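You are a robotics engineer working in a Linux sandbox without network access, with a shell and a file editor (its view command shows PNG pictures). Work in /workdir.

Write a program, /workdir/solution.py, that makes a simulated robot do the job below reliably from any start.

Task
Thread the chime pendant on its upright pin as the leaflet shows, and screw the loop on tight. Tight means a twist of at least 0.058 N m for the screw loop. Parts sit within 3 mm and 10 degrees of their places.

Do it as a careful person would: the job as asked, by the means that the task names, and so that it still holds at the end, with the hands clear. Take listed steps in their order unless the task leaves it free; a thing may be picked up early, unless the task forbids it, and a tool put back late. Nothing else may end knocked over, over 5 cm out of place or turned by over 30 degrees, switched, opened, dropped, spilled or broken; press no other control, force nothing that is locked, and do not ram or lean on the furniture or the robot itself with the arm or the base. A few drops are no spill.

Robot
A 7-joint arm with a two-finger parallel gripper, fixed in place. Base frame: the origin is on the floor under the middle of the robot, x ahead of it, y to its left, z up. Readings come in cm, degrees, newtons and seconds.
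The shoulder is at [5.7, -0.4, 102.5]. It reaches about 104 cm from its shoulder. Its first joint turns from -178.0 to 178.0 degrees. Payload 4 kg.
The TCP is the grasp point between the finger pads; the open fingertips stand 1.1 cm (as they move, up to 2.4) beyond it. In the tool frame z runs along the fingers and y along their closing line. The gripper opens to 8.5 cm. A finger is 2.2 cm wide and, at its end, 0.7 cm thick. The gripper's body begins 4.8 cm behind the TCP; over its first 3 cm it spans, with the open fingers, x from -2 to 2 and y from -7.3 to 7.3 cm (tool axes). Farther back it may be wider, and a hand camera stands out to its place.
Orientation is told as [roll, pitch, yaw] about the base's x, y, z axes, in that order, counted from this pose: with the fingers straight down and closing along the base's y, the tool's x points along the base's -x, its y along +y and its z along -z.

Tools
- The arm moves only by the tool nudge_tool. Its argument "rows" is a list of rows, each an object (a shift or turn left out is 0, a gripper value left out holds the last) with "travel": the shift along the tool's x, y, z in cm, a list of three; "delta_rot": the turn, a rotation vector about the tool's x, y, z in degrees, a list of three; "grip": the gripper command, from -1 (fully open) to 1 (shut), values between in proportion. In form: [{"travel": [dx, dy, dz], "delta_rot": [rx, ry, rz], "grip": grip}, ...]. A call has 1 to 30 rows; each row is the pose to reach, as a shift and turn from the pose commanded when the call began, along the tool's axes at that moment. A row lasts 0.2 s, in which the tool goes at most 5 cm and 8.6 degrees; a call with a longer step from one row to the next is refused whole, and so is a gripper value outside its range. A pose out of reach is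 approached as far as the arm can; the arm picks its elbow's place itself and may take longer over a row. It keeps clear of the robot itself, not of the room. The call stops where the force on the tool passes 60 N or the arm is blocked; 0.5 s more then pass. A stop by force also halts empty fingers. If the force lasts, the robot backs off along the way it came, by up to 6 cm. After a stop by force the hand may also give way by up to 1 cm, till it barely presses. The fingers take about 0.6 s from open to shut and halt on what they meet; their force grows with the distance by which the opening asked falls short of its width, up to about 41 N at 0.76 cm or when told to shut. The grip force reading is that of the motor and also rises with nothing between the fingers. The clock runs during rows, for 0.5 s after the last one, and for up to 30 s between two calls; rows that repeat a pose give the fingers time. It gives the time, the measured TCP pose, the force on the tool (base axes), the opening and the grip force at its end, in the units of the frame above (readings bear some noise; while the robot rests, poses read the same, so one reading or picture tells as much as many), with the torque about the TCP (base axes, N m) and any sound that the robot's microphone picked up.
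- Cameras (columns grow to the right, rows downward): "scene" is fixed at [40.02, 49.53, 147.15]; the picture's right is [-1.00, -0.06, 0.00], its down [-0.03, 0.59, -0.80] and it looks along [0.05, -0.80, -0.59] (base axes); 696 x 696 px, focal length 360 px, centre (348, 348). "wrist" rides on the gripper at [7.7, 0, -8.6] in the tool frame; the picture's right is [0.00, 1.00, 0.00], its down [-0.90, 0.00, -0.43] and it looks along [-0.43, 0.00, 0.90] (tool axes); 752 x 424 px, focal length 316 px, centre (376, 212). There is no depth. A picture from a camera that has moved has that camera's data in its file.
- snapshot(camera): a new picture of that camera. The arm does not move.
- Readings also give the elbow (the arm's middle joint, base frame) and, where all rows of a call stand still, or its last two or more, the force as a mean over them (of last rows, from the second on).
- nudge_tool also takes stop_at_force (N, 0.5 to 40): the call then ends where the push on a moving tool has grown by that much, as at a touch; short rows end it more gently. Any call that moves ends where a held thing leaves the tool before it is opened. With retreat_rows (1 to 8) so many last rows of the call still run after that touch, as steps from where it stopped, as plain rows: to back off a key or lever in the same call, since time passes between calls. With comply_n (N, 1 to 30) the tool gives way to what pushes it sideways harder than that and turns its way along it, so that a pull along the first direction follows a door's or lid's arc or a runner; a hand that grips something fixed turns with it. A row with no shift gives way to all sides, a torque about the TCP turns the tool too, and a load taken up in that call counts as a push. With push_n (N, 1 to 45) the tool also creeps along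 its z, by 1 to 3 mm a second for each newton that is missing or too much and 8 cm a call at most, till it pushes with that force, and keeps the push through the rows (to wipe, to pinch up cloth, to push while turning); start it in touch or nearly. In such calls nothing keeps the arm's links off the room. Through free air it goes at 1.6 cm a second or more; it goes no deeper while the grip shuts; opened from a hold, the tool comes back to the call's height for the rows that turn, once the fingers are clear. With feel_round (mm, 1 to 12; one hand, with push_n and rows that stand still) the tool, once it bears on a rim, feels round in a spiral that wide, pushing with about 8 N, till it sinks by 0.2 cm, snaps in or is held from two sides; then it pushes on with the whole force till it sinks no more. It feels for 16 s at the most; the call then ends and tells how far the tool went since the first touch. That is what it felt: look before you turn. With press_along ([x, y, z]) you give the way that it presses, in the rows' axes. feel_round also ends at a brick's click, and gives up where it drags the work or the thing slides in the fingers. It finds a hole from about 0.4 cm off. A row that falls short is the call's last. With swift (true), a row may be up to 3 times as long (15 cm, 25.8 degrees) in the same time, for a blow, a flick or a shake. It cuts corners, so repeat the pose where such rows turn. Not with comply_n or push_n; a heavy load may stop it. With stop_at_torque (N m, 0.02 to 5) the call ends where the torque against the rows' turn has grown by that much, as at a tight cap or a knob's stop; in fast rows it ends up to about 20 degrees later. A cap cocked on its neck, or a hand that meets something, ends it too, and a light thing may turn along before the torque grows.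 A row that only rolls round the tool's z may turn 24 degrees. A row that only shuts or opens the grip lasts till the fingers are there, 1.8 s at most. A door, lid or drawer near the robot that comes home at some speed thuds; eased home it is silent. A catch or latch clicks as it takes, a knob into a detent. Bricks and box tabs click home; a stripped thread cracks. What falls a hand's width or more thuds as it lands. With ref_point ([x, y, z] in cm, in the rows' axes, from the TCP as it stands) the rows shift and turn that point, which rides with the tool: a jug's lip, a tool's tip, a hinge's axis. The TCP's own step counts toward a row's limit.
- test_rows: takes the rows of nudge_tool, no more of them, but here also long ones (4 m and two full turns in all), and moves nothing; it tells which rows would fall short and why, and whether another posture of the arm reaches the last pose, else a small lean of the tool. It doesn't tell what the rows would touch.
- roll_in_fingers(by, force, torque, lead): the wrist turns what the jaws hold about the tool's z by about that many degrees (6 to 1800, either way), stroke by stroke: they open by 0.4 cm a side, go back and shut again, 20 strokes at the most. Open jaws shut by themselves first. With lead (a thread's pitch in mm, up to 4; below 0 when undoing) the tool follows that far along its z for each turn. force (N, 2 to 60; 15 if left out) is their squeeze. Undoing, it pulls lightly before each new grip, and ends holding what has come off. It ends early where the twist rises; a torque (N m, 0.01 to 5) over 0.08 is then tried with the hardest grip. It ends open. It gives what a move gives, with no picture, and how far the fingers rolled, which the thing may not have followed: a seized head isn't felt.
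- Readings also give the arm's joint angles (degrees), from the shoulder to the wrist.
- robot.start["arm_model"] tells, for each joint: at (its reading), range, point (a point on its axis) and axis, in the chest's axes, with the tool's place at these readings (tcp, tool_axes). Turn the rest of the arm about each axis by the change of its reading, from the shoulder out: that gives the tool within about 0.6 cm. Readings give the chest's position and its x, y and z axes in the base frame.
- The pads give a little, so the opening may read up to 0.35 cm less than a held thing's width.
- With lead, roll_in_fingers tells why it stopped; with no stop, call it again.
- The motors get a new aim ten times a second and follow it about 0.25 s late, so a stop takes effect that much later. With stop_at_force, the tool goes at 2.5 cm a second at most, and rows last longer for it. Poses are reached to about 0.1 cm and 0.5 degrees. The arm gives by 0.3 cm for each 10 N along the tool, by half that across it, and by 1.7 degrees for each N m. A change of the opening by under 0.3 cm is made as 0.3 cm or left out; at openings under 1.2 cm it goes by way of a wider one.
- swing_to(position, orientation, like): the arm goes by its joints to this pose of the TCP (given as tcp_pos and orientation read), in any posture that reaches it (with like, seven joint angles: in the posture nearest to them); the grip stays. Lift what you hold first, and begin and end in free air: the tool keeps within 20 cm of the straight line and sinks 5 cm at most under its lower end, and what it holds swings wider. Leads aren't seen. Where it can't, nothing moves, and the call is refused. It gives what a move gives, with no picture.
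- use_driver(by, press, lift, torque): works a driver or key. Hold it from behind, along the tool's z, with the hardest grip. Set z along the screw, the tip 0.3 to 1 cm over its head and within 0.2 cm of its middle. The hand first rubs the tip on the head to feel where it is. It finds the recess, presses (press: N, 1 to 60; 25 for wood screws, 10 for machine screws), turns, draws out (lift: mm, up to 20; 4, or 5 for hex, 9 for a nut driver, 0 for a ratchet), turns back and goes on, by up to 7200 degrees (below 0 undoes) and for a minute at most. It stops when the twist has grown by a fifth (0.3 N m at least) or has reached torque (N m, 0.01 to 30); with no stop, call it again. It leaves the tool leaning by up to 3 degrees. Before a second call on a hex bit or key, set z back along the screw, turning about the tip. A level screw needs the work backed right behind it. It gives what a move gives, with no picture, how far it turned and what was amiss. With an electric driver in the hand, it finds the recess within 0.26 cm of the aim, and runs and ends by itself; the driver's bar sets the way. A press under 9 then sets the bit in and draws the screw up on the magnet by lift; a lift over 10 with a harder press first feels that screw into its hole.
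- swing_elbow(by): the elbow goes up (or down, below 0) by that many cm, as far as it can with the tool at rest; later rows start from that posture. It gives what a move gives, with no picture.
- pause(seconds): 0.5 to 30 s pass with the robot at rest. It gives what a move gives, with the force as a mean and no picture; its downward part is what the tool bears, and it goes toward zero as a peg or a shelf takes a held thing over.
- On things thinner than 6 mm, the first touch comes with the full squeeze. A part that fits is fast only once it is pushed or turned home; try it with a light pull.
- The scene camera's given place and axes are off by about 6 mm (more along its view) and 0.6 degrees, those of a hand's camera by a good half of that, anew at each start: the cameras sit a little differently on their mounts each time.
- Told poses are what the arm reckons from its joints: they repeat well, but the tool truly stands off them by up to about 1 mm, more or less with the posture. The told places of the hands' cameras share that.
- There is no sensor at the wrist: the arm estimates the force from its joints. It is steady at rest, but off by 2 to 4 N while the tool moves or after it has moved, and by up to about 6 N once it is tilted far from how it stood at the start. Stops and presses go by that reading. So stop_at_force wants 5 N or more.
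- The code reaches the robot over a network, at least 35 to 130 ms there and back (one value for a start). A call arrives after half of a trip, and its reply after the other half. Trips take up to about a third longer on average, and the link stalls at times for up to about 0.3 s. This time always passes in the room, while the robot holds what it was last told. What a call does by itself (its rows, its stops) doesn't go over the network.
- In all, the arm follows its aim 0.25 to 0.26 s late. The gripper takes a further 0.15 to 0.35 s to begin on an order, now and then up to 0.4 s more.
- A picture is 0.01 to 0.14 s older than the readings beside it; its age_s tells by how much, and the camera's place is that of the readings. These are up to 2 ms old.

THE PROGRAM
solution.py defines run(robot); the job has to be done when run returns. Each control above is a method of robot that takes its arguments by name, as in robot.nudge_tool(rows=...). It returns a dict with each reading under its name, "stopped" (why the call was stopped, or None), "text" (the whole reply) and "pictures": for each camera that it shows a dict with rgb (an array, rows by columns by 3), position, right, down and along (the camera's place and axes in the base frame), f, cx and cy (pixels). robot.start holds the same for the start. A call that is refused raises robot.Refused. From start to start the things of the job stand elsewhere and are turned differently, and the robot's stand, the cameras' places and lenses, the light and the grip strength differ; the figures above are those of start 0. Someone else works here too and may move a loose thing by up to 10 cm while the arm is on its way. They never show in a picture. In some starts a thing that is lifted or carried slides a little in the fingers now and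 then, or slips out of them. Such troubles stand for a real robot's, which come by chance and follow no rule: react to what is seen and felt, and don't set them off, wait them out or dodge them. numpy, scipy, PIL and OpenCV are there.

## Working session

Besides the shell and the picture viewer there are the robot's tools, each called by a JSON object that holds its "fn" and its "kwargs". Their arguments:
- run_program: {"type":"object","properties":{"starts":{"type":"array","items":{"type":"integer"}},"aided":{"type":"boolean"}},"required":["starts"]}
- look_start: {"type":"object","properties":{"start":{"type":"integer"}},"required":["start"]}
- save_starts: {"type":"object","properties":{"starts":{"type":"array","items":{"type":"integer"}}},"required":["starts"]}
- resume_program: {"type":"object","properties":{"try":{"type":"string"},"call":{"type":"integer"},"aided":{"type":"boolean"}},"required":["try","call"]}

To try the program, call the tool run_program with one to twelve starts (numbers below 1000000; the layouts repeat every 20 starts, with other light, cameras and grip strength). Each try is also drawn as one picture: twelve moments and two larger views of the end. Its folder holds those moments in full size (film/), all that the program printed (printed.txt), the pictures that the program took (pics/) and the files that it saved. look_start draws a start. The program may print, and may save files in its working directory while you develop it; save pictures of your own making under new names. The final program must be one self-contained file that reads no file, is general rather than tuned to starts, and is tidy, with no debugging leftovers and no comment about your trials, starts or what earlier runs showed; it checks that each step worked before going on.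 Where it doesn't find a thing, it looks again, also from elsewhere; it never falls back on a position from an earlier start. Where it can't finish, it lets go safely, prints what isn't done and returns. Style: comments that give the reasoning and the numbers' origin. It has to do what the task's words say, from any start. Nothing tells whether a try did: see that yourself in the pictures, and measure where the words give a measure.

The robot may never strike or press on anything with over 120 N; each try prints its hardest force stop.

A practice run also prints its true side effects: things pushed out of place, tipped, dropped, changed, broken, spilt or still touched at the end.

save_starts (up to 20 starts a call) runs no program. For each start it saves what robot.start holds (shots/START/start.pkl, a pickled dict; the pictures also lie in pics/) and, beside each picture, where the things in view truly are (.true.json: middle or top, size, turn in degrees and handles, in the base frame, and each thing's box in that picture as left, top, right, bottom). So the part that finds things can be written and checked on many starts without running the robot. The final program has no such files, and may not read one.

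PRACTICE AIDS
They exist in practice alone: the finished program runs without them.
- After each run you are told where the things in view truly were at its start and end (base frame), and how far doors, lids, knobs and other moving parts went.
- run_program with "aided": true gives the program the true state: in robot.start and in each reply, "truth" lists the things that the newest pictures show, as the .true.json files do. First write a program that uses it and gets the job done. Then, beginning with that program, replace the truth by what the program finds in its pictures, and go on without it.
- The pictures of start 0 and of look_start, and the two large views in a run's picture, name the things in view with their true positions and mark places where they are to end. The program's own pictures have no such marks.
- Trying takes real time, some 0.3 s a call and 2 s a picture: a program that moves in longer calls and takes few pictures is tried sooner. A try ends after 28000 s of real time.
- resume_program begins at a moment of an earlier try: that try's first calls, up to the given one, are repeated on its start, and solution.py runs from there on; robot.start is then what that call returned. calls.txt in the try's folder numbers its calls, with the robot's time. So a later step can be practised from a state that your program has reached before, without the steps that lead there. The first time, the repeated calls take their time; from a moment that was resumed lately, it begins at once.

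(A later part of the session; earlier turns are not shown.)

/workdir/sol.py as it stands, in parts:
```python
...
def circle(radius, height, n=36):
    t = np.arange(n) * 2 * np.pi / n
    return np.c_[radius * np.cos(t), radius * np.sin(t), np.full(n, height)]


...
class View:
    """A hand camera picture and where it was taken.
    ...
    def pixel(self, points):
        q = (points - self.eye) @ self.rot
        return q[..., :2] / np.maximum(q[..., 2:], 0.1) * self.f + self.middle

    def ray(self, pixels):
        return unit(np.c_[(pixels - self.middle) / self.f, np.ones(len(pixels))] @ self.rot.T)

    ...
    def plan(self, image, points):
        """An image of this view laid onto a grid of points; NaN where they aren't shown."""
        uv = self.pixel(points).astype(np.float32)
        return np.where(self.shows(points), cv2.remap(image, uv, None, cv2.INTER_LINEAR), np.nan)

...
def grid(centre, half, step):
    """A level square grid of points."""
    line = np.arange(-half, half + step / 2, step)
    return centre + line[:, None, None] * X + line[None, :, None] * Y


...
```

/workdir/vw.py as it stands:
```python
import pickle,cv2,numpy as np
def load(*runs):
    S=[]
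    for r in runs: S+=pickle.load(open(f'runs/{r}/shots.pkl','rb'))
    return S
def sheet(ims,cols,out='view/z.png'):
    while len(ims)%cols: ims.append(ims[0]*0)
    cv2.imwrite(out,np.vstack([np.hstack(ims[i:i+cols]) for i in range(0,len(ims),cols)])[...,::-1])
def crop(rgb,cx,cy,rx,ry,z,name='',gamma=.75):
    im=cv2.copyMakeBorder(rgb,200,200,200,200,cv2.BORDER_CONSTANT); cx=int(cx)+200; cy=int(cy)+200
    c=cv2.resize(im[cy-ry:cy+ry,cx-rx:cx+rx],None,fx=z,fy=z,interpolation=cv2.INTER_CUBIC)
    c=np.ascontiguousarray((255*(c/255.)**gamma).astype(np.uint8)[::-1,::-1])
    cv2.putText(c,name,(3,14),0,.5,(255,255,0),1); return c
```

{"fn": "run_program", "kwargs": {"starts": [0,1,2,3,4,5,6,7,8,9,10,11], "aided": true}}

```text
start 0: the program ran to its end; ended at 29 s after 25 calls; force stops 0; side effects: none; picture: runs/015_start0/film.png
truly, at the start (base frame, cm): carnelian bead middle [50.0, 3.0, 92.3], turned -90.0 degrees; fluted spacer middle [50.0, -13.0, 92.1], turned -90.0 degrees; pierced dome middle [59.5, 5.0, 92.6], turned -90.0 degrees; chime ball middle [50.0, 13.5, 92.6], turned -90.0 degrees; gilt band middle [59.5, 13.5, 92.3], turned -90.0 degrees; pierced dome middle [59.5, -15.0, 92.6], turned -90.0 degrees; fluted spacer middle [50.0, -18.2, 92.1], turned -90.0 degrees; turquoise bead middle [55.9, -23.5, 92.4], turned -90.0 degrees; lapis bead middle [50.0, 8.2, 92.3], turned -90.0 degrees; fluted spacer middle [50.0, -23.5, 92.1], turned -90.0 degrees; carnelian bead middle [61.7, -23.5, 92.3], turned -90.0 degrees; screw loop middle [49.3, -5.0, 93.0], turned -90.0 degrees
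truly, at the end (base frame, cm): carnelian bead middle [50.0, 3.0, 92.3], turned -90.0 degrees; fluted spacer middle [50.0, -13.0, 92.1], turned -90.0 degrees; pierced dome middle [59.5, 5.0, 92.6], turned -90.0 degrees; chime ball middle [50.0, 13.5, 92.6], turned -90.0 degrees; gilt band middle [59.5, 13.5, 92.3], turned -90.0 degrees; pierced dome middle [59.5, -15.0, 92.6], turned -90.0 degrees; fluted spacer middle [50.0, -18.2, 92.1], turned -90.0 degrees; turquoise bead middle [55.9, -23.5, 92.4], turned -90.0 degrees; lapis bead middle [50.0, 8.2, 92.3], turned -90.0 degrees; fluted spacer middle [50.0, -23.5, 92.1], turned -90.0 degrees; screw loop middle [49.3, -5.0, 93.0], turned -90.0 degrees; pendant pin middle [55.5, -5.0, 96.8], turned -90.0 degrees; bead board middle [55.5, -5.0, 91.4], turned -90.0 degrees; pendant leaflet middle [75.3, -3.1, 102.0], turned -89.0 degrees; parts dish middle [75.5, -38.0, 90.9], turned -90.0 degrees; hand file middle [83.0, -37.5, 91.1], turned -86.0 degrees
truly, parts that move: chain-nose pliers handle turns from 0 (shut) to 28 (open) degrees: 0 at the start, 0 to 0 on the way, 0 at the end
Board(centre=array([55.84, -4.35, 90.96]), yaw=0.0, balance=array([0.95, 0.98, 0.98]))

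start 1: the program ran to its end; ended at 44 s after 26 calls; force stops 0; side effects: none; picture: runs/015_start1/film.png
truly, at the start (base frame, cm): fluted spacer middle [50.0, -8.0, 92.1], turned -90.0 degrees; pierced dome middle [59.5, 10.0, 92.6], turned -90.0 degrees; chime ball middle [50.0, 18.5, 92.6], turned -90.0 degrees; gilt band middle [59.5, 18.5, 92.3], turned -90.0 degrees; pierced dome middle [59.5, -10.0, 92.6], turned -90.0 degrees; fluted spacer middle [50.0, -13.2, 92.1], turned -90.0 degrees; turquoise bead middle [55.9, -18.5, 92.4], turned -90.0 degrees; fluted spacer middle [50.0, -18.5, 92.1], turned -90.0 degrees; carnelian bead middle [61.7, -18.5, 92.3], turned -90.0 degrees; screw loop middle [49.3, 0.0, 93.0], turned -90.0 degrees; pendant pin middle [55.5, 0.0, 96.8], turned -90.0 degrees
truly, at the end (base frame, cm): carnelian bead middle [50.0, 8.0, 92.3], turned -90.0 degrees; fluted spacer middle [50.0, -8.0, 92.1], turned -90.0 degrees; pierced dome middle [59.5, 10.0, 92.6], turned -90.0 degrees; gilt band middle [59.5, 18.5, 92.3], turned -90.0 degrees; pierced dome middle [59.5, -10.0, 92.6], turned -90.0 degrees; fluted spacer middle [50.0, -13.2, 92.1], turned -90.0 degrees; turquoise bead middle [55.9, -18.5, 92.4], turned -90.0 degrees; lapis bead middle [50.0, 13.2, 92.3], turned -90.0 degrees; fluted spacer middle [50.0, -18.5, 92.1], turned -90.0 degrees; carnelian bead middle [61.7, -18.5, 92.3], turned -90.0 degrees; screw loop middle [49.3, 0.0, 93.0], turned -90.0 degrees; pendant pin middle [55.5, 0.0, 96.8], turned -90.0 degrees; bead board middle [55.5, 0.0, 91.4], turned -90.0 degrees; pendant leaflet middle [74.5, 0.8, 102.0], turned -90.0 degrees; binding wire spool middle [76.0, -22.5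, 92.5], turned -90.0 degrees; silver ring middle [74.3, -31.3, 90.6], turned -90.0 degrees
Board(centre=array([54.96, -0.14, 91.98]), yaw=0.0, balance=array([1.01, 0.97, 0.94]))

start 2: the program ran to its end; ended at 42 s after 26 calls; force stops 0; side effects: none; picture: runs/015_start2/film.png
truly, at the start (base frame, cm): fluted spacer middle [55.0, -8.0, 92.1], turned -90.0 degrees; pierced dome middle [64.5, 10.0, 92.6], turned -90.0 degrees; chime ball middle [55.0, 18.5, 92.6], turned -90.0 degrees; gilt band middle [64.5, 18.5, 92.3], turned -90.0 degrees; pierced dome middle [64.5, -10.0, 92.6], turned -90.0 degrees; fluted spacer middle [55.0, -13.2, 92.1], turned -90.0 degrees; turquoise bead middle [60.9, -18.5, 92.4], turned -90.0 degrees; lapis bead middle [55.0, 13.2, 92.3], turned -90.0 degrees; fluted spacer middle [55.0, -18.5, 92.1], turned -90.0 degrees
truly, at the end (base frame, cm): carnelian bead middle [55.0, 8.0, 92.3], turned -90.0 degrees; fluted spacer middle [55.0, -8.0, 92.1], turned -90.0 degrees; pierced dome middle [64.5, 10.0, 92.6], turned -90.0 degrees; gilt band middle [64.5, 18.5, 92.3], turned -90.0 degrees; pierced dome middle [64.5, -10.0, 92.6], turned -90.0 degrees; fluted spacer middle [55.0, -13.2, 92.1], turned -90.0 degrees; turquoise bead middle [60.9, -18.5, 92.4], turned -90.0 degrees; lapis bead middle [55.0, 13.2, 92.3], turned -90.0 degrees; fluted spacer middle [55.0, -18.5, 92.1], turned -90.0 degrees; screw loop middle [54.3, 0.0, 93.0], turned -90.0 degrees; pendant pin middle [60.5, 0.0, 96.8], turned -90.0 degrees; bead board middle [60.5, 0.0, 91.4], turned -90.0 degrees; pendant leaflet middle [79.5, 1.4, 102.0], turned -90.0 degrees; binding wire spool middle [81.0, -22.5, 92.5],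 turned -90.0 degrees; silver ring middle [79.3, -31.3, 90.6], turned -90.0 degrees; silver ring middle [78.5, -33.7, 90.6], turned -90.0 degrees
Board(centre=array([59.3 ,  0.01, 92.6 ]), yaw=0.0, balance=array([0.95, 0.96, 1.  ]))

start 3: the program ran to its end; ended at 50 s after 30 calls; force stops 0; side effects: none; picture: runs/015_start3/film.png
truly, at the start (base frame, cm): carnelian bead middle [60.0, 13.0, 92.3], turned -90.0 degrees; pierced dome middle [69.5, 15.0, 92.6], turned -90.0 degrees; chime ball middle [60.0, 23.5, 92.6], turned -90.0 degrees; gilt band middle [69.5, 23.5, 92.3], turned -90.0 degrees; pierced dome middle [69.5, -5.0, 92.6], turned -90.0 degrees; fluted spacer middle [60.0, -8.2, 92.1], turned -90.0 degrees; turquoise bead middle [65.9, -13.5, 92.4], turned -90.0 degrees; lapis bead middle [60.0, 18.2, 92.3], turned -90.0 degrees; fluted spacer middle [60.0, -13.5, 92.1], turned -90.0 degrees
truly, at the end (base frame, cm): carnelian bead middle [60.0, 13.0, 92.3], turned -90.0 degrees; fluted spacer middle [60.0, -3.0, 92.1], turned -90.0 degrees; pierced dome middle [69.5, 15.0, 92.6], turned -90.0 degrees; gilt band middle [69.5, 23.5, 92.3], turned -90.0 degrees; pierced dome middle [69.5, -5.0, 92.6], turned -90.0 degrees; fluted spacer middle [60.0, -8.2, 92.1], turned -90.0 degrees; turquoise bead middle [65.9, -13.5, 92.4], turned -90.0 degrees; lapis bead middle [60.0, 18.2, 92.3], turned -90.0 degrees; fluted spacer middle [60.0, -13.5, 92.1], turned -90.0 degrees; screw loop middle [59.3, 5.0, 93.0], turned -90.0 degrees; pendant pin middle [65.5, 5.0, 96.8], turned -90.0 degrees; bead board middle [65.5, 5.0, 91.4], turned -90.0 degrees; pendant leaflet middle [84.5, 5.8, 102.0], turned -90.0 degrees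; binding wire spool middle [86.0, -17.5, 92.5], turned -90.0 degrees; silver ring middle [84.3, -26.3, 90.6], turned -90.0 degrees; silver ring middle [83.5, -28.7, 90.6], turned -90.0 degrees
Board(centre=array([63.98,  5.59, 92.1 ]), yaw=0.658549964427948, balance=array([0.95, 0.98, 0.98]))

start 4: the program ran to its end; ended at 35 s after 30 calls; force stops 0; side effects: none; picture: runs/015_start4/film.png
truly, at the start (base frame, cm): carnelian bead middle [45.0, 13.0, 92.3], turned -90.0 degrees; fluted spacer middle [45.0, -3.0, 92.1], turned -90.0 degrees; pierced dome middle [54.5, 15.0, 92.6], turned -90.0 degrees; chime ball middle [45.0, 23.5, 92.6], turned -90.0 degrees; gilt band middle [54.5, 23.5, 92.3], turned -90.0 degrees; pierced dome middle [54.5, -5.0, 92.6], turned -90.0 degrees; fluted spacer middle [45.0, -8.2, 92.1], turned -90.0 degrees; turquoise bead middle [50.9, -13.5, 92.4], turned -90.0 degrees; fluted spacer middle [45.0, -13.5, 92.1], turned -90.0 degrees; carnelian bead middle [56.7, -13.5, 92.3], turned -90.0 degrees; screw loop middle [44.3, 5.0, 93.0], turned -90.0 degrees; pendant pin middle [50.5, 5.0, 96.8], turned -90.0 degrees; silver ring middle [68.5, -28.7, 90.6], turned -90.0 degrees; silver ring middle [69.3, -26.3, 90.6], turned -90.0 degrees; binding wire spool middle [71.0, -17.5, 92.5], turned -90.0 degrees; bead board middle [50.5, 5.0, 91.4], turned -90.0 degrees
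truly, at the end (base frame, cm): carnelian bead middle [45.0, 13.0, 92.3], turned -90.0 degrees; fluted spacer middle [45.0, -3.0, 92.1], turned -90.0 degrees; pierced dome middle [54.5, 15.0, 92.6], turned -90.0 degrees; chime ball middle [45.0, 23.5, 92.6], turned -90.0 degrees; gilt band middle [54.5, 23.5, 92.3], turned -90.0 degrees; pierced dome middle [54.5, -5.0, 92.6], turned -90.0 degrees; fluted spacer middle [45.0, -8.2, 92.1], turned -90.0 degrees; turquoise bead middle [50.9, -13.5, 92.4], turned -90.0 degrees; lapis bead middle [45.0, 18.2, 92.3], turned -90.0 degrees; fluted spacer middle [45.0, -13.5, 92.1], turned -90.0 degrees; screw loop middle [44.3, 5.0, 93.0], turned -90.0 degrees; pendant pin middle [50.5, 5.0, 96.8], turned -90.0 degrees; bead board middle [50.5, 5.0, 91.4], turned -90.0 degrees; pendant leaflet middle [69.5, 5.8, 102.0], turned -90.0 degrees; parts dish middle [70.5, -28.0, 90.9], turned -90.0 degrees; hand file middle [78.0, -27.5, 91.1], turned -86.0 degrees
truly, parts that move: chain-nose pliers handle turns from 0 (shut) to 28 (open) degrees: 0 at the start, 0 to 0 on the way, 0 at the end
Board(centre=array([49.11,  4.2 , 93.19]), yaw=0.0, balance=array([1.02, 0.97, 0.93]))

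start 5: the program ran to its end; ended at 28 s after 26 calls; force stops 0; side effects: none; picture: runs/015_start5/film.png
truly, at the start (base frame, cm): carnelian bead middle [50.0, 13.0, 92.3], turned -90.0 degrees; fluted spacer middle [50.0, -3.0, 92.1], turned -90.0 degrees; pierced dome middle [59.5, 15.0, 92.6], turned -90.0 degrees; chime ball middle [50.0, 23.5, 92.6], turned -90.0 degrees; gilt band middle [59.5, 23.5, 92.3], turned -90.0 degrees; pierced dome middle [59.5, -5.0, 92.6], turned -90.0 degrees; fluted spacer middle [50.0, -8.2, 92.1], turned -90.0 degrees; turquoise bead middle [55.9, -13.5, 92.4], turned -90.0 degrees; lapis bead middle [50.0, 18.2, 92.3], turned -90.0 degrees; fluted spacer middle [50.0, -13.5, 92.1], turned -90.0 degrees; carnelian bead middle [61.7, -13.5, 92.3], turned -90.0 degrees; screw loop middle [49.3, 5.0, 93.0], turned -90.0 degrees; pendant pin middle [55.5, 5.0, 96.8], turned -90.0 degrees; bead board middle [55.5, 5.0, 91.4], turned -90.0 degrees; silver ring middle [73.5, -28.7, 90.6], turned -90.0 degrees; silver ring middle [74.3, -26.3, 90.6], turned -90.0 degrees
truly, at the end (base frame, cm): carnelian bead middle [50.0, 13.0, 92.3], turned -90.0 degrees; fluted spacer middle [50.0, -3.0, 92.1], turned -90.0 degrees; pierced dome middle [59.5, 15.0, 92.6], turned -90.0 degrees; chime ball middle [50.0, 23.5, 92.6], turned -90.0 degrees; gilt band middle [59.5, 23.5, 92.3], turned -90.0 degrees; pierced dome middle [59.5, -5.0, 92.6], turned -90.0 degrees; fluted spacer middle [50.0, -8.2, 92.1], turned -90.0 degrees; turquoise bead middle [55.9, -13.5, 92.4], turned -90.0 degrees; lapis bead middle [50.0, 18.2, 92.3], turned -90.0 degrees; fluted spacer middle [50.0, -13.5, 92.1], turned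 -90.0 degrees; screw loop middle [49.3, 5.0, 93.0], turned -90.0 degrees; pendant pin middle [55.5, 5.0, 96.8], turned -90.0 degrees; bead board middle [55.5, 5.0, 91.4], turned -90.0 degrees; pendant leaflet middle [74.5, 5.8, 102.0], turned -90.0 degrees; parts dish middle [75.5, -28.0, 90.9], turned -90.0 degrees; medium doming die middle [76.0, 32.0, 92.6], turned -90.0 degrees
truly, parts that move: chain-nose pliers handle turns from 0 (shut) to 28 (open) degrees: 0 at the start, 0 to 0 on the way, 0 at the end
Board(centre=array([54.5 ,  4.93, 92.28]), yaw=0.0, balance=array([0.95, 0.98, 0.98]))

start 6: the program ran to its end; ended at 43 s after 26 calls; force stops 0; side effects: none; picture: runs/015_start6/film.png
truly, at the start (base frame, cm): carnelian bead middle [50.0, 3.0, 92.3], turned -90.0 degrees; fluted spacer middle [50.0, -13.0, 92.1], turned -90.0 degrees; pierced dome middle [59.5, 5.0, 92.6], turned -90.0 degrees; chime ball middle [50.0, 13.5, 92.6], turned -90.0 degrees; gilt band middle [59.5, 13.5, 92.3], turned -90.0 degrees; pierced dome middle [59.5, -15.0, 92.6], turned -90.0 degrees; fluted spacer middle [50.0, -18.2, 92.1], turned -90.0 degrees; turquoise bead middle [55.9, -23.5, 92.4], turned -90.0 degrees; lapis bead middle [50.0, 8.2, 92.3], turned -90.0 degrees; fluted spacer middle [50.0, -23.5, 92.1], turned -90.0 degrees; carnelian bead middle [61.7, -23.5, 92.3], turned -90.0 degrees; screw loop middle [49.3, -5.0, 93.0], turned -90.0 degrees; pendant pin middle [55.5, -5.0, 96.8], turned -90.0 degrees; bead board middle [55.5, -5.0, 91.4], turned -90.0 degrees; pendant leaflet middle [74.5, -4.2, 102.0], turned -90.0 degrees
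truly, at the end (base frame, cm): carnelian bead middle [50.0, 3.0, 92.3], turned -90.0 degrees; fluted spacer middle [50.0, -13.0, 92.1], turned -90.0 degrees; pierced dome middle [59.5, 5.0, 92.6], turned -90.0 degrees; gilt band middle [59.5, 13.5, 92.3], turned -90.0 degrees; pierced dome middle [59.5, -15.0, 92.6], turned -90.0 degrees; fluted spacer middle [50.0, -18.2, 92.1], turned -90.0 degrees; turquoise bead middle [55.9, -23.5, 92.4], turned -90.0 degrees; lapis bead middle [50.0, 8.2, 92.3], turned -90.0 degrees; fluted spacer middle [50.0, -23.5, 92.1], turned -90.0 degrees; screw loop middle [49.3, -5.0, 93.0], turned -90.0 degrees; pendant pin middle [55.5, -5.0, 96.8], turned -90.0 degrees; bead board middle [55.5, -5.0, 91.4], turned -90.0 degrees; pendant leaflet middle [74.5, -4.2, 102.0], turned -90.0 degrees; binding wire spool middle [76.0, -27.5, 92.5], turned -90.0 degrees; parts dish middle [75.5, -38.0, 90.9], turned -90.0 degrees; hand file middle [83.0, -37.5, 91.1], turned -86.0 degrees
Board(centre=array([54.8 , -5.37, 91.98]), yaw=0.0, balance=array([0.89, 0.98, 1.05]))

start 7: the program ran to its end; ended at 28 s after 26 calls; force stops 0; side effects: none; picture: runs/015_start7/film.png
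truly, at the start (base frame, cm): carnelian bead middle [45.0, -2.0, 92.3], turned -90.0 degrees; fluted spacer middle [45.0, -18.0, 92.1], turned -90.0 degrees; pierced dome middle [54.5, 0.0, 92.6], turned -90.0 degrees; chime ball middle [45.0, 8.5, 92.6], turned -90.0 degrees; gilt band middle [54.5, 8.5, 92.3], turned -90.0 degrees; pierced dome middle [54.5, -20.0, 92.6], turned -90.0 degrees; fluted spacer middle [45.0, -23.2, 92.1], turned -90.0 degrees; turquoise bead middle [50.9, -28.5, 92.4], turned -90.0 degrees; lapis bead middle [45.0, 3.2, 92.3], turned -90.0 degrees; fluted spacer middle [45.0, -28.5, 92.1], turned -90.0 degrees; carnelian bead middle [56.7, -28.5, 92.3], turned -90.0 degrees; screw loop middle [44.3, -10.0, 93.0], turned -90.0 degrees; pendant pin middle [50.5, -10.0, 96.8], turned -90.0 degrees; bead board middle [50.5, -10.0, 91.4], turned -90.0 degrees; pendant leaflet middle [69.5, -9.2, 102.0], turned -90.0 degrees
truly, at the end (base frame, cm): carnelian bead middle [45.0, -2.0, 92.3], turned -90.0 degrees; fluted spacer middle [45.0, -18.0, 92.1], turned -90.0 degrees; pierced dome middle [54.5, 0.0, 92.6], turned -90.0 degrees; gilt band middle [54.5, 8.5, 92.3], turned -90.0 degrees; pierced dome middle [54.5, -20.0, 92.6], turned -90.0 degrees; fluted spacer middle [45.0, -23.2, 92.1], turned -90.0 degrees; turquoise bead middle [50.9, -28.5, 92.4], turned -90.0 degrees; lapis bead middle [45.0, 3.2, 92.3], turned -90.0 degrees; fluted spacer middle [45.0, -28.5, 92.1], turned -90.0 degrees; carnelian bead middle [56.7, -28.5, 92.3], turned -90.0 degrees; screw loop middle [44.3, -10.0, 93.0], turned -90.0 degrees; pendant pin middle [50.5, -10.0, 96.8], turned -90.0 degrees; bead board middle [50.5, -10.0, 91.4], turned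 -90.0 degrees; pendant leaflet middle [69.5, -9.2, 102.0], turned -90.0 degrees; binding wire spool middle [71.0, -32.5, 92.5], turned -90.0 degrees; silver ring middle [69.3, -41.3, 90.6], turned -90.0 degrees
Board(centre=array([ 49.98, -10.05,  91.68]), yaw=0.0, balance=array([1.03, 0.97, 0.92]))

start 8: the program ran to its end; ended at 41 s after 25 calls; force stops 0; side effects: none; picture: runs/015_start8/film.png
truly, at the start (base frame, cm): carnelian bead middle [45.0, 3.0, 92.3], turned -90.0 degrees; fluted spacer middle [45.0, -13.0, 92.1], turned -90.0 degrees; pierced dome middle [54.5, 5.0, 92.6], turned -90.0 degrees; chime ball middle [45.0, 13.5, 92.6], turned -90.0 degrees; gilt band middle [54.5, 13.5, 92.3], turned -90.0 degrees; pierced dome middle [54.5, -15.0, 92.6], turned -90.0 degrees; fluted spacer middle [45.0, -18.2, 92.1], turned -90.0 degrees; turquoise bead middle [50.9, -23.5, 92.4], turned -90.0 degrees; lapis bead middle [45.0, 8.2, 92.3], turned -90.0 degrees; fluted spacer middle [45.0, -23.5, 92.1], turned -90.0 degrees; carnelian bead middle [56.7, -23.5, 92.3], turned -90.0 degrees; screw loop middle [44.3, -5.0, 93.0], turned -90.0 degrees; pendant pin middle [50.5, -5.0, 96.8], turned -90.0 degrees; bead board middle [50.5, -5.0, 91.4], turned -90.0 degrees; pendant leaflet middle [69.5, -4.2, 102.0], turned -90.0 degrees
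truly, at the end (base frame, cm): carnelian bead middle [45.0, 3.0, 92.3], turned -90.0 degrees; fluted spacer middle [45.0, -13.0, 92.1], turned -90.0 degrees; pierced dome middle [54.5, 5.0, 92.6], turned -90.0 degrees; gilt band middle [54.5, 13.5, 92.3], turned -90.0 degrees; pierced dome middle [54.5, -15.0, 92.6], turned -90.0 degrees; fluted spacer middle [45.0, -18.2, 92.1], turned -90.0 degrees; turquoise bead middle [50.9, -23.5, 92.4], turned -90.0 degrees; lapis bead middle [45.0, 8.2, 92.3], turned -90.0 degrees; fluted spacer middle [45.0, -23.5, 92.1], turned -90.0 degrees; screw loop middle [44.3, -5.0, 93.0], turned -90.0 degrees; pendant pin middle [50.5, -5.0, 96.8], turned -90.0 degrees; bead board middle [50.5, -5.0, 91.4], turned -90.0 degrees; pendant leaflet middle [69.5, -4.2, 102.0], turned -90.0 degrees; binding wire spool middle [71.0, -27.5, 92.5], turned -90.0 degrees; silver ring middle [69.3, -36.3, 90.6], turned -90.0 degrees; silver ring middle [68.5, -38.7, 90.6], turned -90.0 degrees
Board(centre=array([50.61, -5.1 , 91.98]), yaw=0.0, balance=array([0.87, 0.98, 1.07]))

start 9: the program ran to its end; ended at 31 s after 26 calls; force stops 0; side effects: none; picture: runs/015_start9/film.png
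truly, at the start (base frame, cm): carnelian bead middle [55.0, -2.0, 92.3], turned -90.0 degrees; fluted spacer middle [55.0, -18.0, 92.1], turned -90.0 degrees; pierced dome middle [64.5, 0.0, 92.6], turned -90.0 degrees; chime ball middle [55.0, 8.5, 92.6], turned -90.0 degrees; gilt band middle [64.5, 8.5, 92.3], turned -90.0 degrees; pierced dome middle [64.5, -20.0, 92.6], turned -90.0 degrees; fluted spacer middle [55.0, -23.2, 92.1], turned -90.0 degrees; lapis bead middle [55.0, 3.2, 92.3], turned -90.0 degrees; screw loop middle [54.3, -10.0, 93.0], turned -90.0 degrees; pendant pin middle [60.5, -10.0, 96.8], turned -90.0 degrees; bead board middle [60.5, -10.0, 91.4], turned -90.0 degrees
truly, at the end (base frame, cm): carnelian bead middle [55.0, -2.0, 92.3], turned -90.0 degrees; fluted spacer middle [55.0, -18.0, 92.1], turned -90.0 degrees; pierced dome middle [64.5, 0.0, 92.6], turned -90.0 degrees; chime ball middle [55.0, 8.5, 92.6], turned -90.0 degrees; gilt band middle [64.5, 8.5, 92.3], turned -90.0 degrees; pierced dome middle [64.5, -20.0, 92.6], turned -90.0 degrees; fluted spacer middle [55.0, -23.2, 92.1], turned -90.0 degrees; turquoise bead middle [60.9, -28.5, 92.4], turned -90.0 degrees; lapis bead middle [55.0, 3.2, 92.3], turned -90.0 degrees; fluted spacer middle [55.0, -28.5, 92.1], turned -90.0 degrees; screw loop middle [54.3, -10.0, 93.0], turned -90.0 degrees; pendant pin middle [60.5, -10.0, 96.8], turned -90.0 degrees; bead board middle [60.5, -10.0, 91.4], turned -90.0 degrees; pendant leaflet middle [79.5, -9.2, 102.0], turned -90.0 degrees; parts dish middle [80.5, -43.0, 90.9], turned -90.0 degrees; hand file middle [88.0, -42.5, 91.1], turned -86.0 degrees
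Board(centre=array([ 60.51, -10.65,  91.76]), yaw=0.0, balance=array([0.96, 0.98, 0.98]))

start 10: the program ran to its end; ended at 44 s after 25 calls; force stops 0; side effects: none; picture: runs/015_start10/film.png
truly, at the start (base frame, cm): carnelian bead middle [45.0, 13.0, 92.3], turned -90.0 degrees; fluted spacer middle [45.0, -3.0, 92.1], turned -90.0 degrees; pierced dome middle [54.5, 15.0, 92.6], turned -90.0 degrees; chime ball middle [45.0, 23.5, 92.6], turned -90.0 degrees; gilt band middle [54.5, 23.5, 92.3], turned -90.0 degrees; pierced dome middle [54.5, -5.0, 92.6], turned -90.0 degrees; fluted spacer middle [45.0, -8.2, 92.1], turned -90.0 degrees; turquoise bead middle [50.9, -13.5, 92.4], turned -90.0 degrees; lapis bead middle [45.0, 18.2, 92.3], turned -90.0 degrees; fluted spacer middle [45.0, -13.5, 92.1], turned -90.0 degrees; carnelian bead middle [56.7, -13.5, 92.3], turned -90.0 degrees; screw loop middle [44.3, 5.0, 93.0], turned -90.0 degrees; pendant pin middle [50.5, 5.0, 96.8], turned -90.0 degrees; bead board middle [50.5, 5.0, 91.4], turned -90.0 degrees
truly, at the end (base frame, cm): carnelian bead middle [45.0, 13.0, 92.3], turned -90.0 degrees; fluted spacer middle [45.0, -3.0, 92.1], turned -90.0 degrees; pierced dome middle [54.5, 15.0, 92.6], turned -90.0 degrees; gilt band middle [54.5, 23.5, 92.3], turned -90.0 degrees; pierced dome middle [54.5, -5.0, 92.6], turned -90.0 degrees; fluted spacer middle [45.0, -8.2, 92.1], turned -90.0 degrees; turquoise bead middle [50.9, -13.5, 92.4], turned -90.0 degrees; lapis bead middle [45.0, 18.2, 92.3], turned -90.0 degrees; fluted spacer middle [45.0, -13.5, 92.1], turned -90.0 degrees; screw loop middle [44.3, 5.0, 93.0], turned -90.0 degrees; pendant pin middle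 [50.5, 5.0, 96.8], turned -90.0 degrees; bead board middle [50.5, 5.0, 91.4], turned -90.0 degrees; pendant leaflet middle [69.5, 5.8, 102.0], turned -90.0 degrees; binding wire spool middle [71.0, -17.5, 92.5], turned -90.0 degrees; parts dish middle [70.5, -28.0, 90.9], turned -90.0 degrees; hand file middle [78.0, -27.5, 91.1], turned -86.0 degrees
Board(centre=array([50.45,  5.39, 90.79]), yaw=0.0, balance=array([0.97, 0.97, 0.97]))

start 11: the program ran to its end; ended at 43 s after 26 calls; force stops 0; side effects: none; picture: runs/015_start11/film.png
truly, at the start (base frame, cm): carnelian bead middle [50.0, 13.0, 92.3], turned -90.0 degrees; fluted spacer middle [50.0, -3.0, 92.1], turned -90.0 degrees; pierced dome middle [59.5, 15.0, 92.6], turned -90.0 degrees; chime ball middle [50.0, 23.5, 92.6], turned -90.0 degrees; gilt band middle [59.5, 23.5, 92.3], turned -90.0 degrees; pierced dome middle [59.5, -5.0, 92.6], turned -90.0 degrees; fluted spacer middle [50.0, -8.2, 92.1], turned -90.0 degrees; turquoise bead middle [55.9, -13.5, 92.4], turned -90.0 degrees; lapis bead middle [50.0, 18.2, 92.3], turned -90.0 degrees; fluted spacer middle [50.0, -13.5, 92.1], turned -90.0 degrees; carnelian bead middle [61.7, -13.5, 92.3], turned -90.0 degrees; screw loop middle [49.3, 5.0, 93.0], turned -90.0 degrees; pendant pin middle [55.5, 5.0, 96.8], turned -90.0 degrees; bead board middle [55.5, 5.0, 91.4], turned -90.0 degrees; pendant leaflet middle [74.5, 5.8, 102.0], turned -90.0 degrees
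truly, at the end (base frame, cm): carnelian bead middle [50.0, 13.0, 92.3], turned -90.0 degrees; fluted spacer middle [50.0, -3.0, 92.1], turned -90.0 degrees; pierced dome middle [59.5, 15.0, 92.6], turned -90.0 degrees; gilt band middle [59.5, 23.5, 92.3], turned -90.0 degrees; pierced dome middle [59.5, -5.0, 92.6], turned -90.0 degrees; fluted spacer middle [50.0, -8.2, 92.1], turned -90.0 degrees; turquoise bead middle [55.9, -13.5, 92.4], turned -90.0 degrees; lapis bead middle [50.0, 18.2, 92.3], turned -90.0 degrees; fluted spacer middle [50.0, -13.5, 92.1], turned -90.0 degrees; screw loop middle [49.3, 5.0, 93.0], turned -90.0 degrees; pendant pin middle [55.5, 5.0, 96.8], turned -90.0 degrees; bead board middle [55.5, 5.0, 91.4], turned -90.0 degrees; pendant leaflet middle [74.5, 5.8, 102.0], turned -90.0 degrees; binding wire spool middle [76.0, -17.5, 92.5], turned -90.0 degrees; silver ring middle [73.5, -28.7, 90.6], turned -90.0 degrees; parts dish middle [75.5, -28.0, 90.9], turned -90.0 degrees
Board(centre=array([54.07,  4.63, 92.89]), yaw=0.6661983132362366, balance=array([0.95, 0.99, 0.98]))
```

```bash
cd /workdir && cat > rec.py <<'E'
import pickle,glob,cv2,numpy as np
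from vw import sheet
np.set_printoptions(suppress=True,linewidth=220,precision=2)
def load(run):
    R=pickle.load(open(f'runs/{run}/rec.pkl','rb'))
    F=sorted(glob.glob(f'runs/{run}/pics/*wrist.png'),key=lambda f:int(f.split('/')[-1].split('_')[0]))[1:]
    F=F[len(F)-len(R['shots']):]
    for s,f in zip(R['shots'],F): s['pic']['rgb']=np.ascontiguousarray(cv2.imread(f)[...,::-1]); s['file']=f
    return R
def truth_pin(R):
    for s in R['shots']:
        for t in s['truth'] or []:
            if t['name']=='bead board': return np.array(t['centre'][:2])
def face(v,P,half,n=300,gamma=.7):
    d=(P-v.eye)/np.linalg.norm(P-v.eye); a=v.rot[:,0]-d*(d@v.rot[:,0]) if abs(d[2])>.985 else np.cross([0,0,1],d); a=-a/np.linalg.norm(a); b=np.cross(d,a)
    g=(np.arange(n)+.5)/n*2*half-half; Q=P+g[None,:,None]*a+g[:,None,None]*b
    uv=v.pixel(Q).astype(np.float32); im=cv2.remap(v.rgb,uv[...,0],uv[...,1],cv2.INTER_CUBIC)
    im=(255*np.clip(im/max(np.percentile(im,99.5),1),0,1)**gamma).astype(np.uint8)
    def to(px):
        X=v.ray(px); X=v.eye+X*(((P-v.eye)@d)/(X@d))[...,None]-P
        return (np.stack([X@a,X@b],-1)+half)/(2*half)*n-.5
    return np.ascontiguousarray(im),to
def dots(im,uv,col=(0,255,0),r=1):
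    for p in uv: cv2.circle(im,tuple(int(round(x*16)) for x in p),r*16,col,-1,cv2.LINE_AA,4)
def label(im,t): cv2.putText(im,t,(3,13),0,.45,(255,255,0),1); return im
E
python - <<'E'
from rec import *
R=load('015_start4'); print(len(R['shots']),R['shots'][0]['file'])
ims=[cv2.resize(s['pic']['rgb'],None,fx=.5,fy=.5,interpolation=cv2.INTER_AREA) for s in R['shots']]
sheet(ims,4)
for s in R['shots']: print(s['last']['tcp_pos'],s['last']['joint angles'])
E
```

```text
14 runs/015_start4/pics/004_wrist.png
[42.98, -0.02, 120.61] [4.5, 2.9, 7.7, 74.6, -3.3, 95.1, -157.3]
[40.73, -12.73, 120.53] [-6.7, -5.8, 18.4, 86.0, -6.7, 81.6, -154.9]
[40.78, 12.65, 120.51] [8.9, -5.0, -2.7, 85.5, -9.8, 81.9, -151.8]
[36.34, 21.23, 120.51] [19.5, 3.6, -14.0, 74.2, -2.0, 94.9, -158.5]
[36.27, -21.25, 120.45] [-16.6, 2.6, 23.2, 75.5, -4.5, 94.8, -156.2]
[50.82, -8.14, 111.92] [-3.3, 19.6, 11.3, 69.2, -4.0, 91.6, -146.1]
[45.05, -1.93, 110.68] [15.4, -0.8, 3.4, 101.0, 21.0, 66.6, -175.1]
[50.83, 4.99, 111.93] [9.8, 18.8, 5.4, 70.2, -1.6, 91.0, -159.8]
[44.85, 2.24, 111.45] [3.3, -2.7, 7.3, 99.8, -9.9, 65.6, -148.2]
[50.71, 9.69, 110.84] [1.4, 18.7, 7.0, 76.9, -25.4, 87.3, -140.7]
[49.28, 17.39, 112.12] [23.6, 17.2, 4.2, 72.2, -2.9, 85.7, -159.5]
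[49.44, 16.05, 111.93] [19.1, 20.7, -1.7, 67.5, 0.7, 91.7, -120.9]
[44.25, 2.84, 111.41] [0.6, -1.2, 5.3, 97.9, -11.7, 69.5, -84.0]
[47.82, -0.51, 111.93] [1.0, 14.5, 2.6, 76.1, -0.8, 89.7, -43.2]
```

View /workdir/view/z.png

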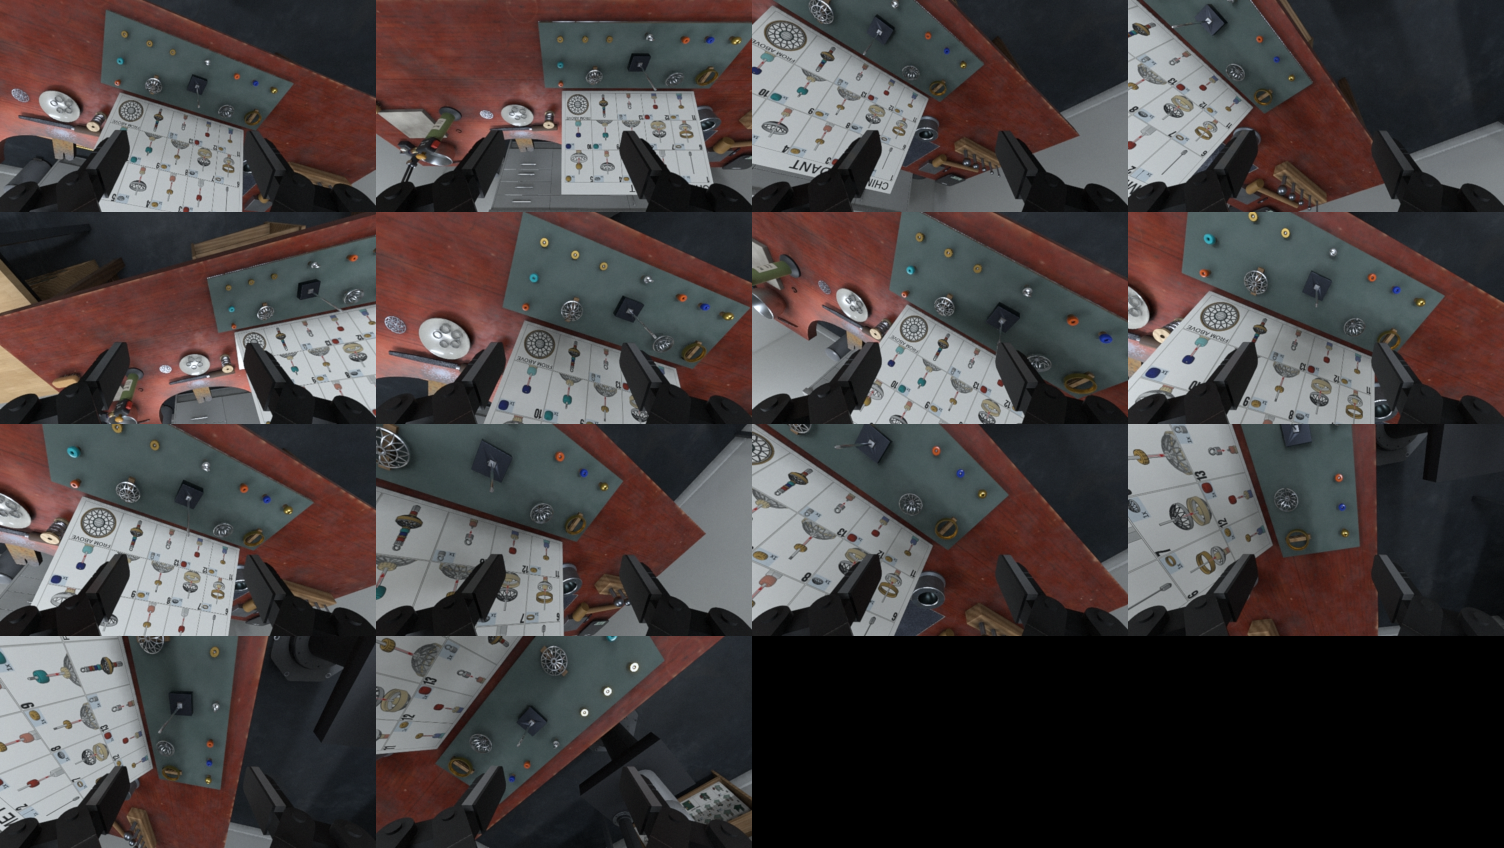

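```bash
cd /workdir && python - <<'E'
from rec import *
from sol import *
ims=[]
for s in range(12):
    R=load(f'015_start{s}'); pin=truth_pin(R); v=View(R['shots'][0]['pic'])
    sm=cv2.blur(v.raw.astype(np.float32),(7,7))+1; g=sm[...,1]/np.sqrt(sm[...,0]*sm[...,2])
    P=grid(np.array([*pin,90.9]),25,.3); m=(np.abs(P[...,0]-pin[0])<8)&(np.abs(P[...,1]-pin[1])<22)
    f=v.plan(g,P)[m]; print(s,len(R['shots'])-9,np.nanpercentile(f,[5,10,25,50,75,95]).round(3).tolist(),np.isnan(f).mean().round(2), np.nanmedian(v.plan(sm[...,1],P)[m]).round())
    ims.append(cv2.resize(cv2.applyColorMap(np.uint8(np.clip((g-.95)/.25,0,1)*255),cv2.COLORMAP_JET)[...,::-1],None,fx=.5,fy=.5,interpolation=cv2.INTER_AREA))
sheet(ims,4)
E
```

```text
0 3 [0.987, 1.016, 1.055, 1.061, 1.066, 1.074] 0.01 101.0
1 3 [1.002, 1.044, 1.075, 1.08, 1.085, 1.093] 0.04 93.0
2 3 [1.0, 1.055, 1.083, 1.088, 1.093, 1.101] 0.19 85.0
3 5 [1.025, 1.05, 1.056, 1.061, 1.066, 1.076] 0.54 102.0
4 5 [1.007, 1.044, 1.081, 1.088, 1.094, 1.105] 0.0 81.0
5 3 [0.987, 1.035, 1.059, 1.064, 1.068, 1.077] 0.08 69.0
6 3 [0.985, 1.021, 1.054, 1.06, 1.064, 1.073] 0.01 83.0
7 3 [1.01, 1.047, 1.08, 1.086, 1.09, 1.101] 0.01 89.0
8 3 [0.967, 1.005, 1.052, 1.058, 1.062, 1.072] 0.0 89.0
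9 3 [0.991, 1.022, 1.062, 1.067, 1.072, 1.08] 0.07 98.0
10 3 [1.006, 1.045, 1.08, 1.086, 1.092, 1.105] 0.0 77.0
11 3 [0.976, 1.017, 1.048, 1.054, 1.059, 1.067] 0.08 92.0
```

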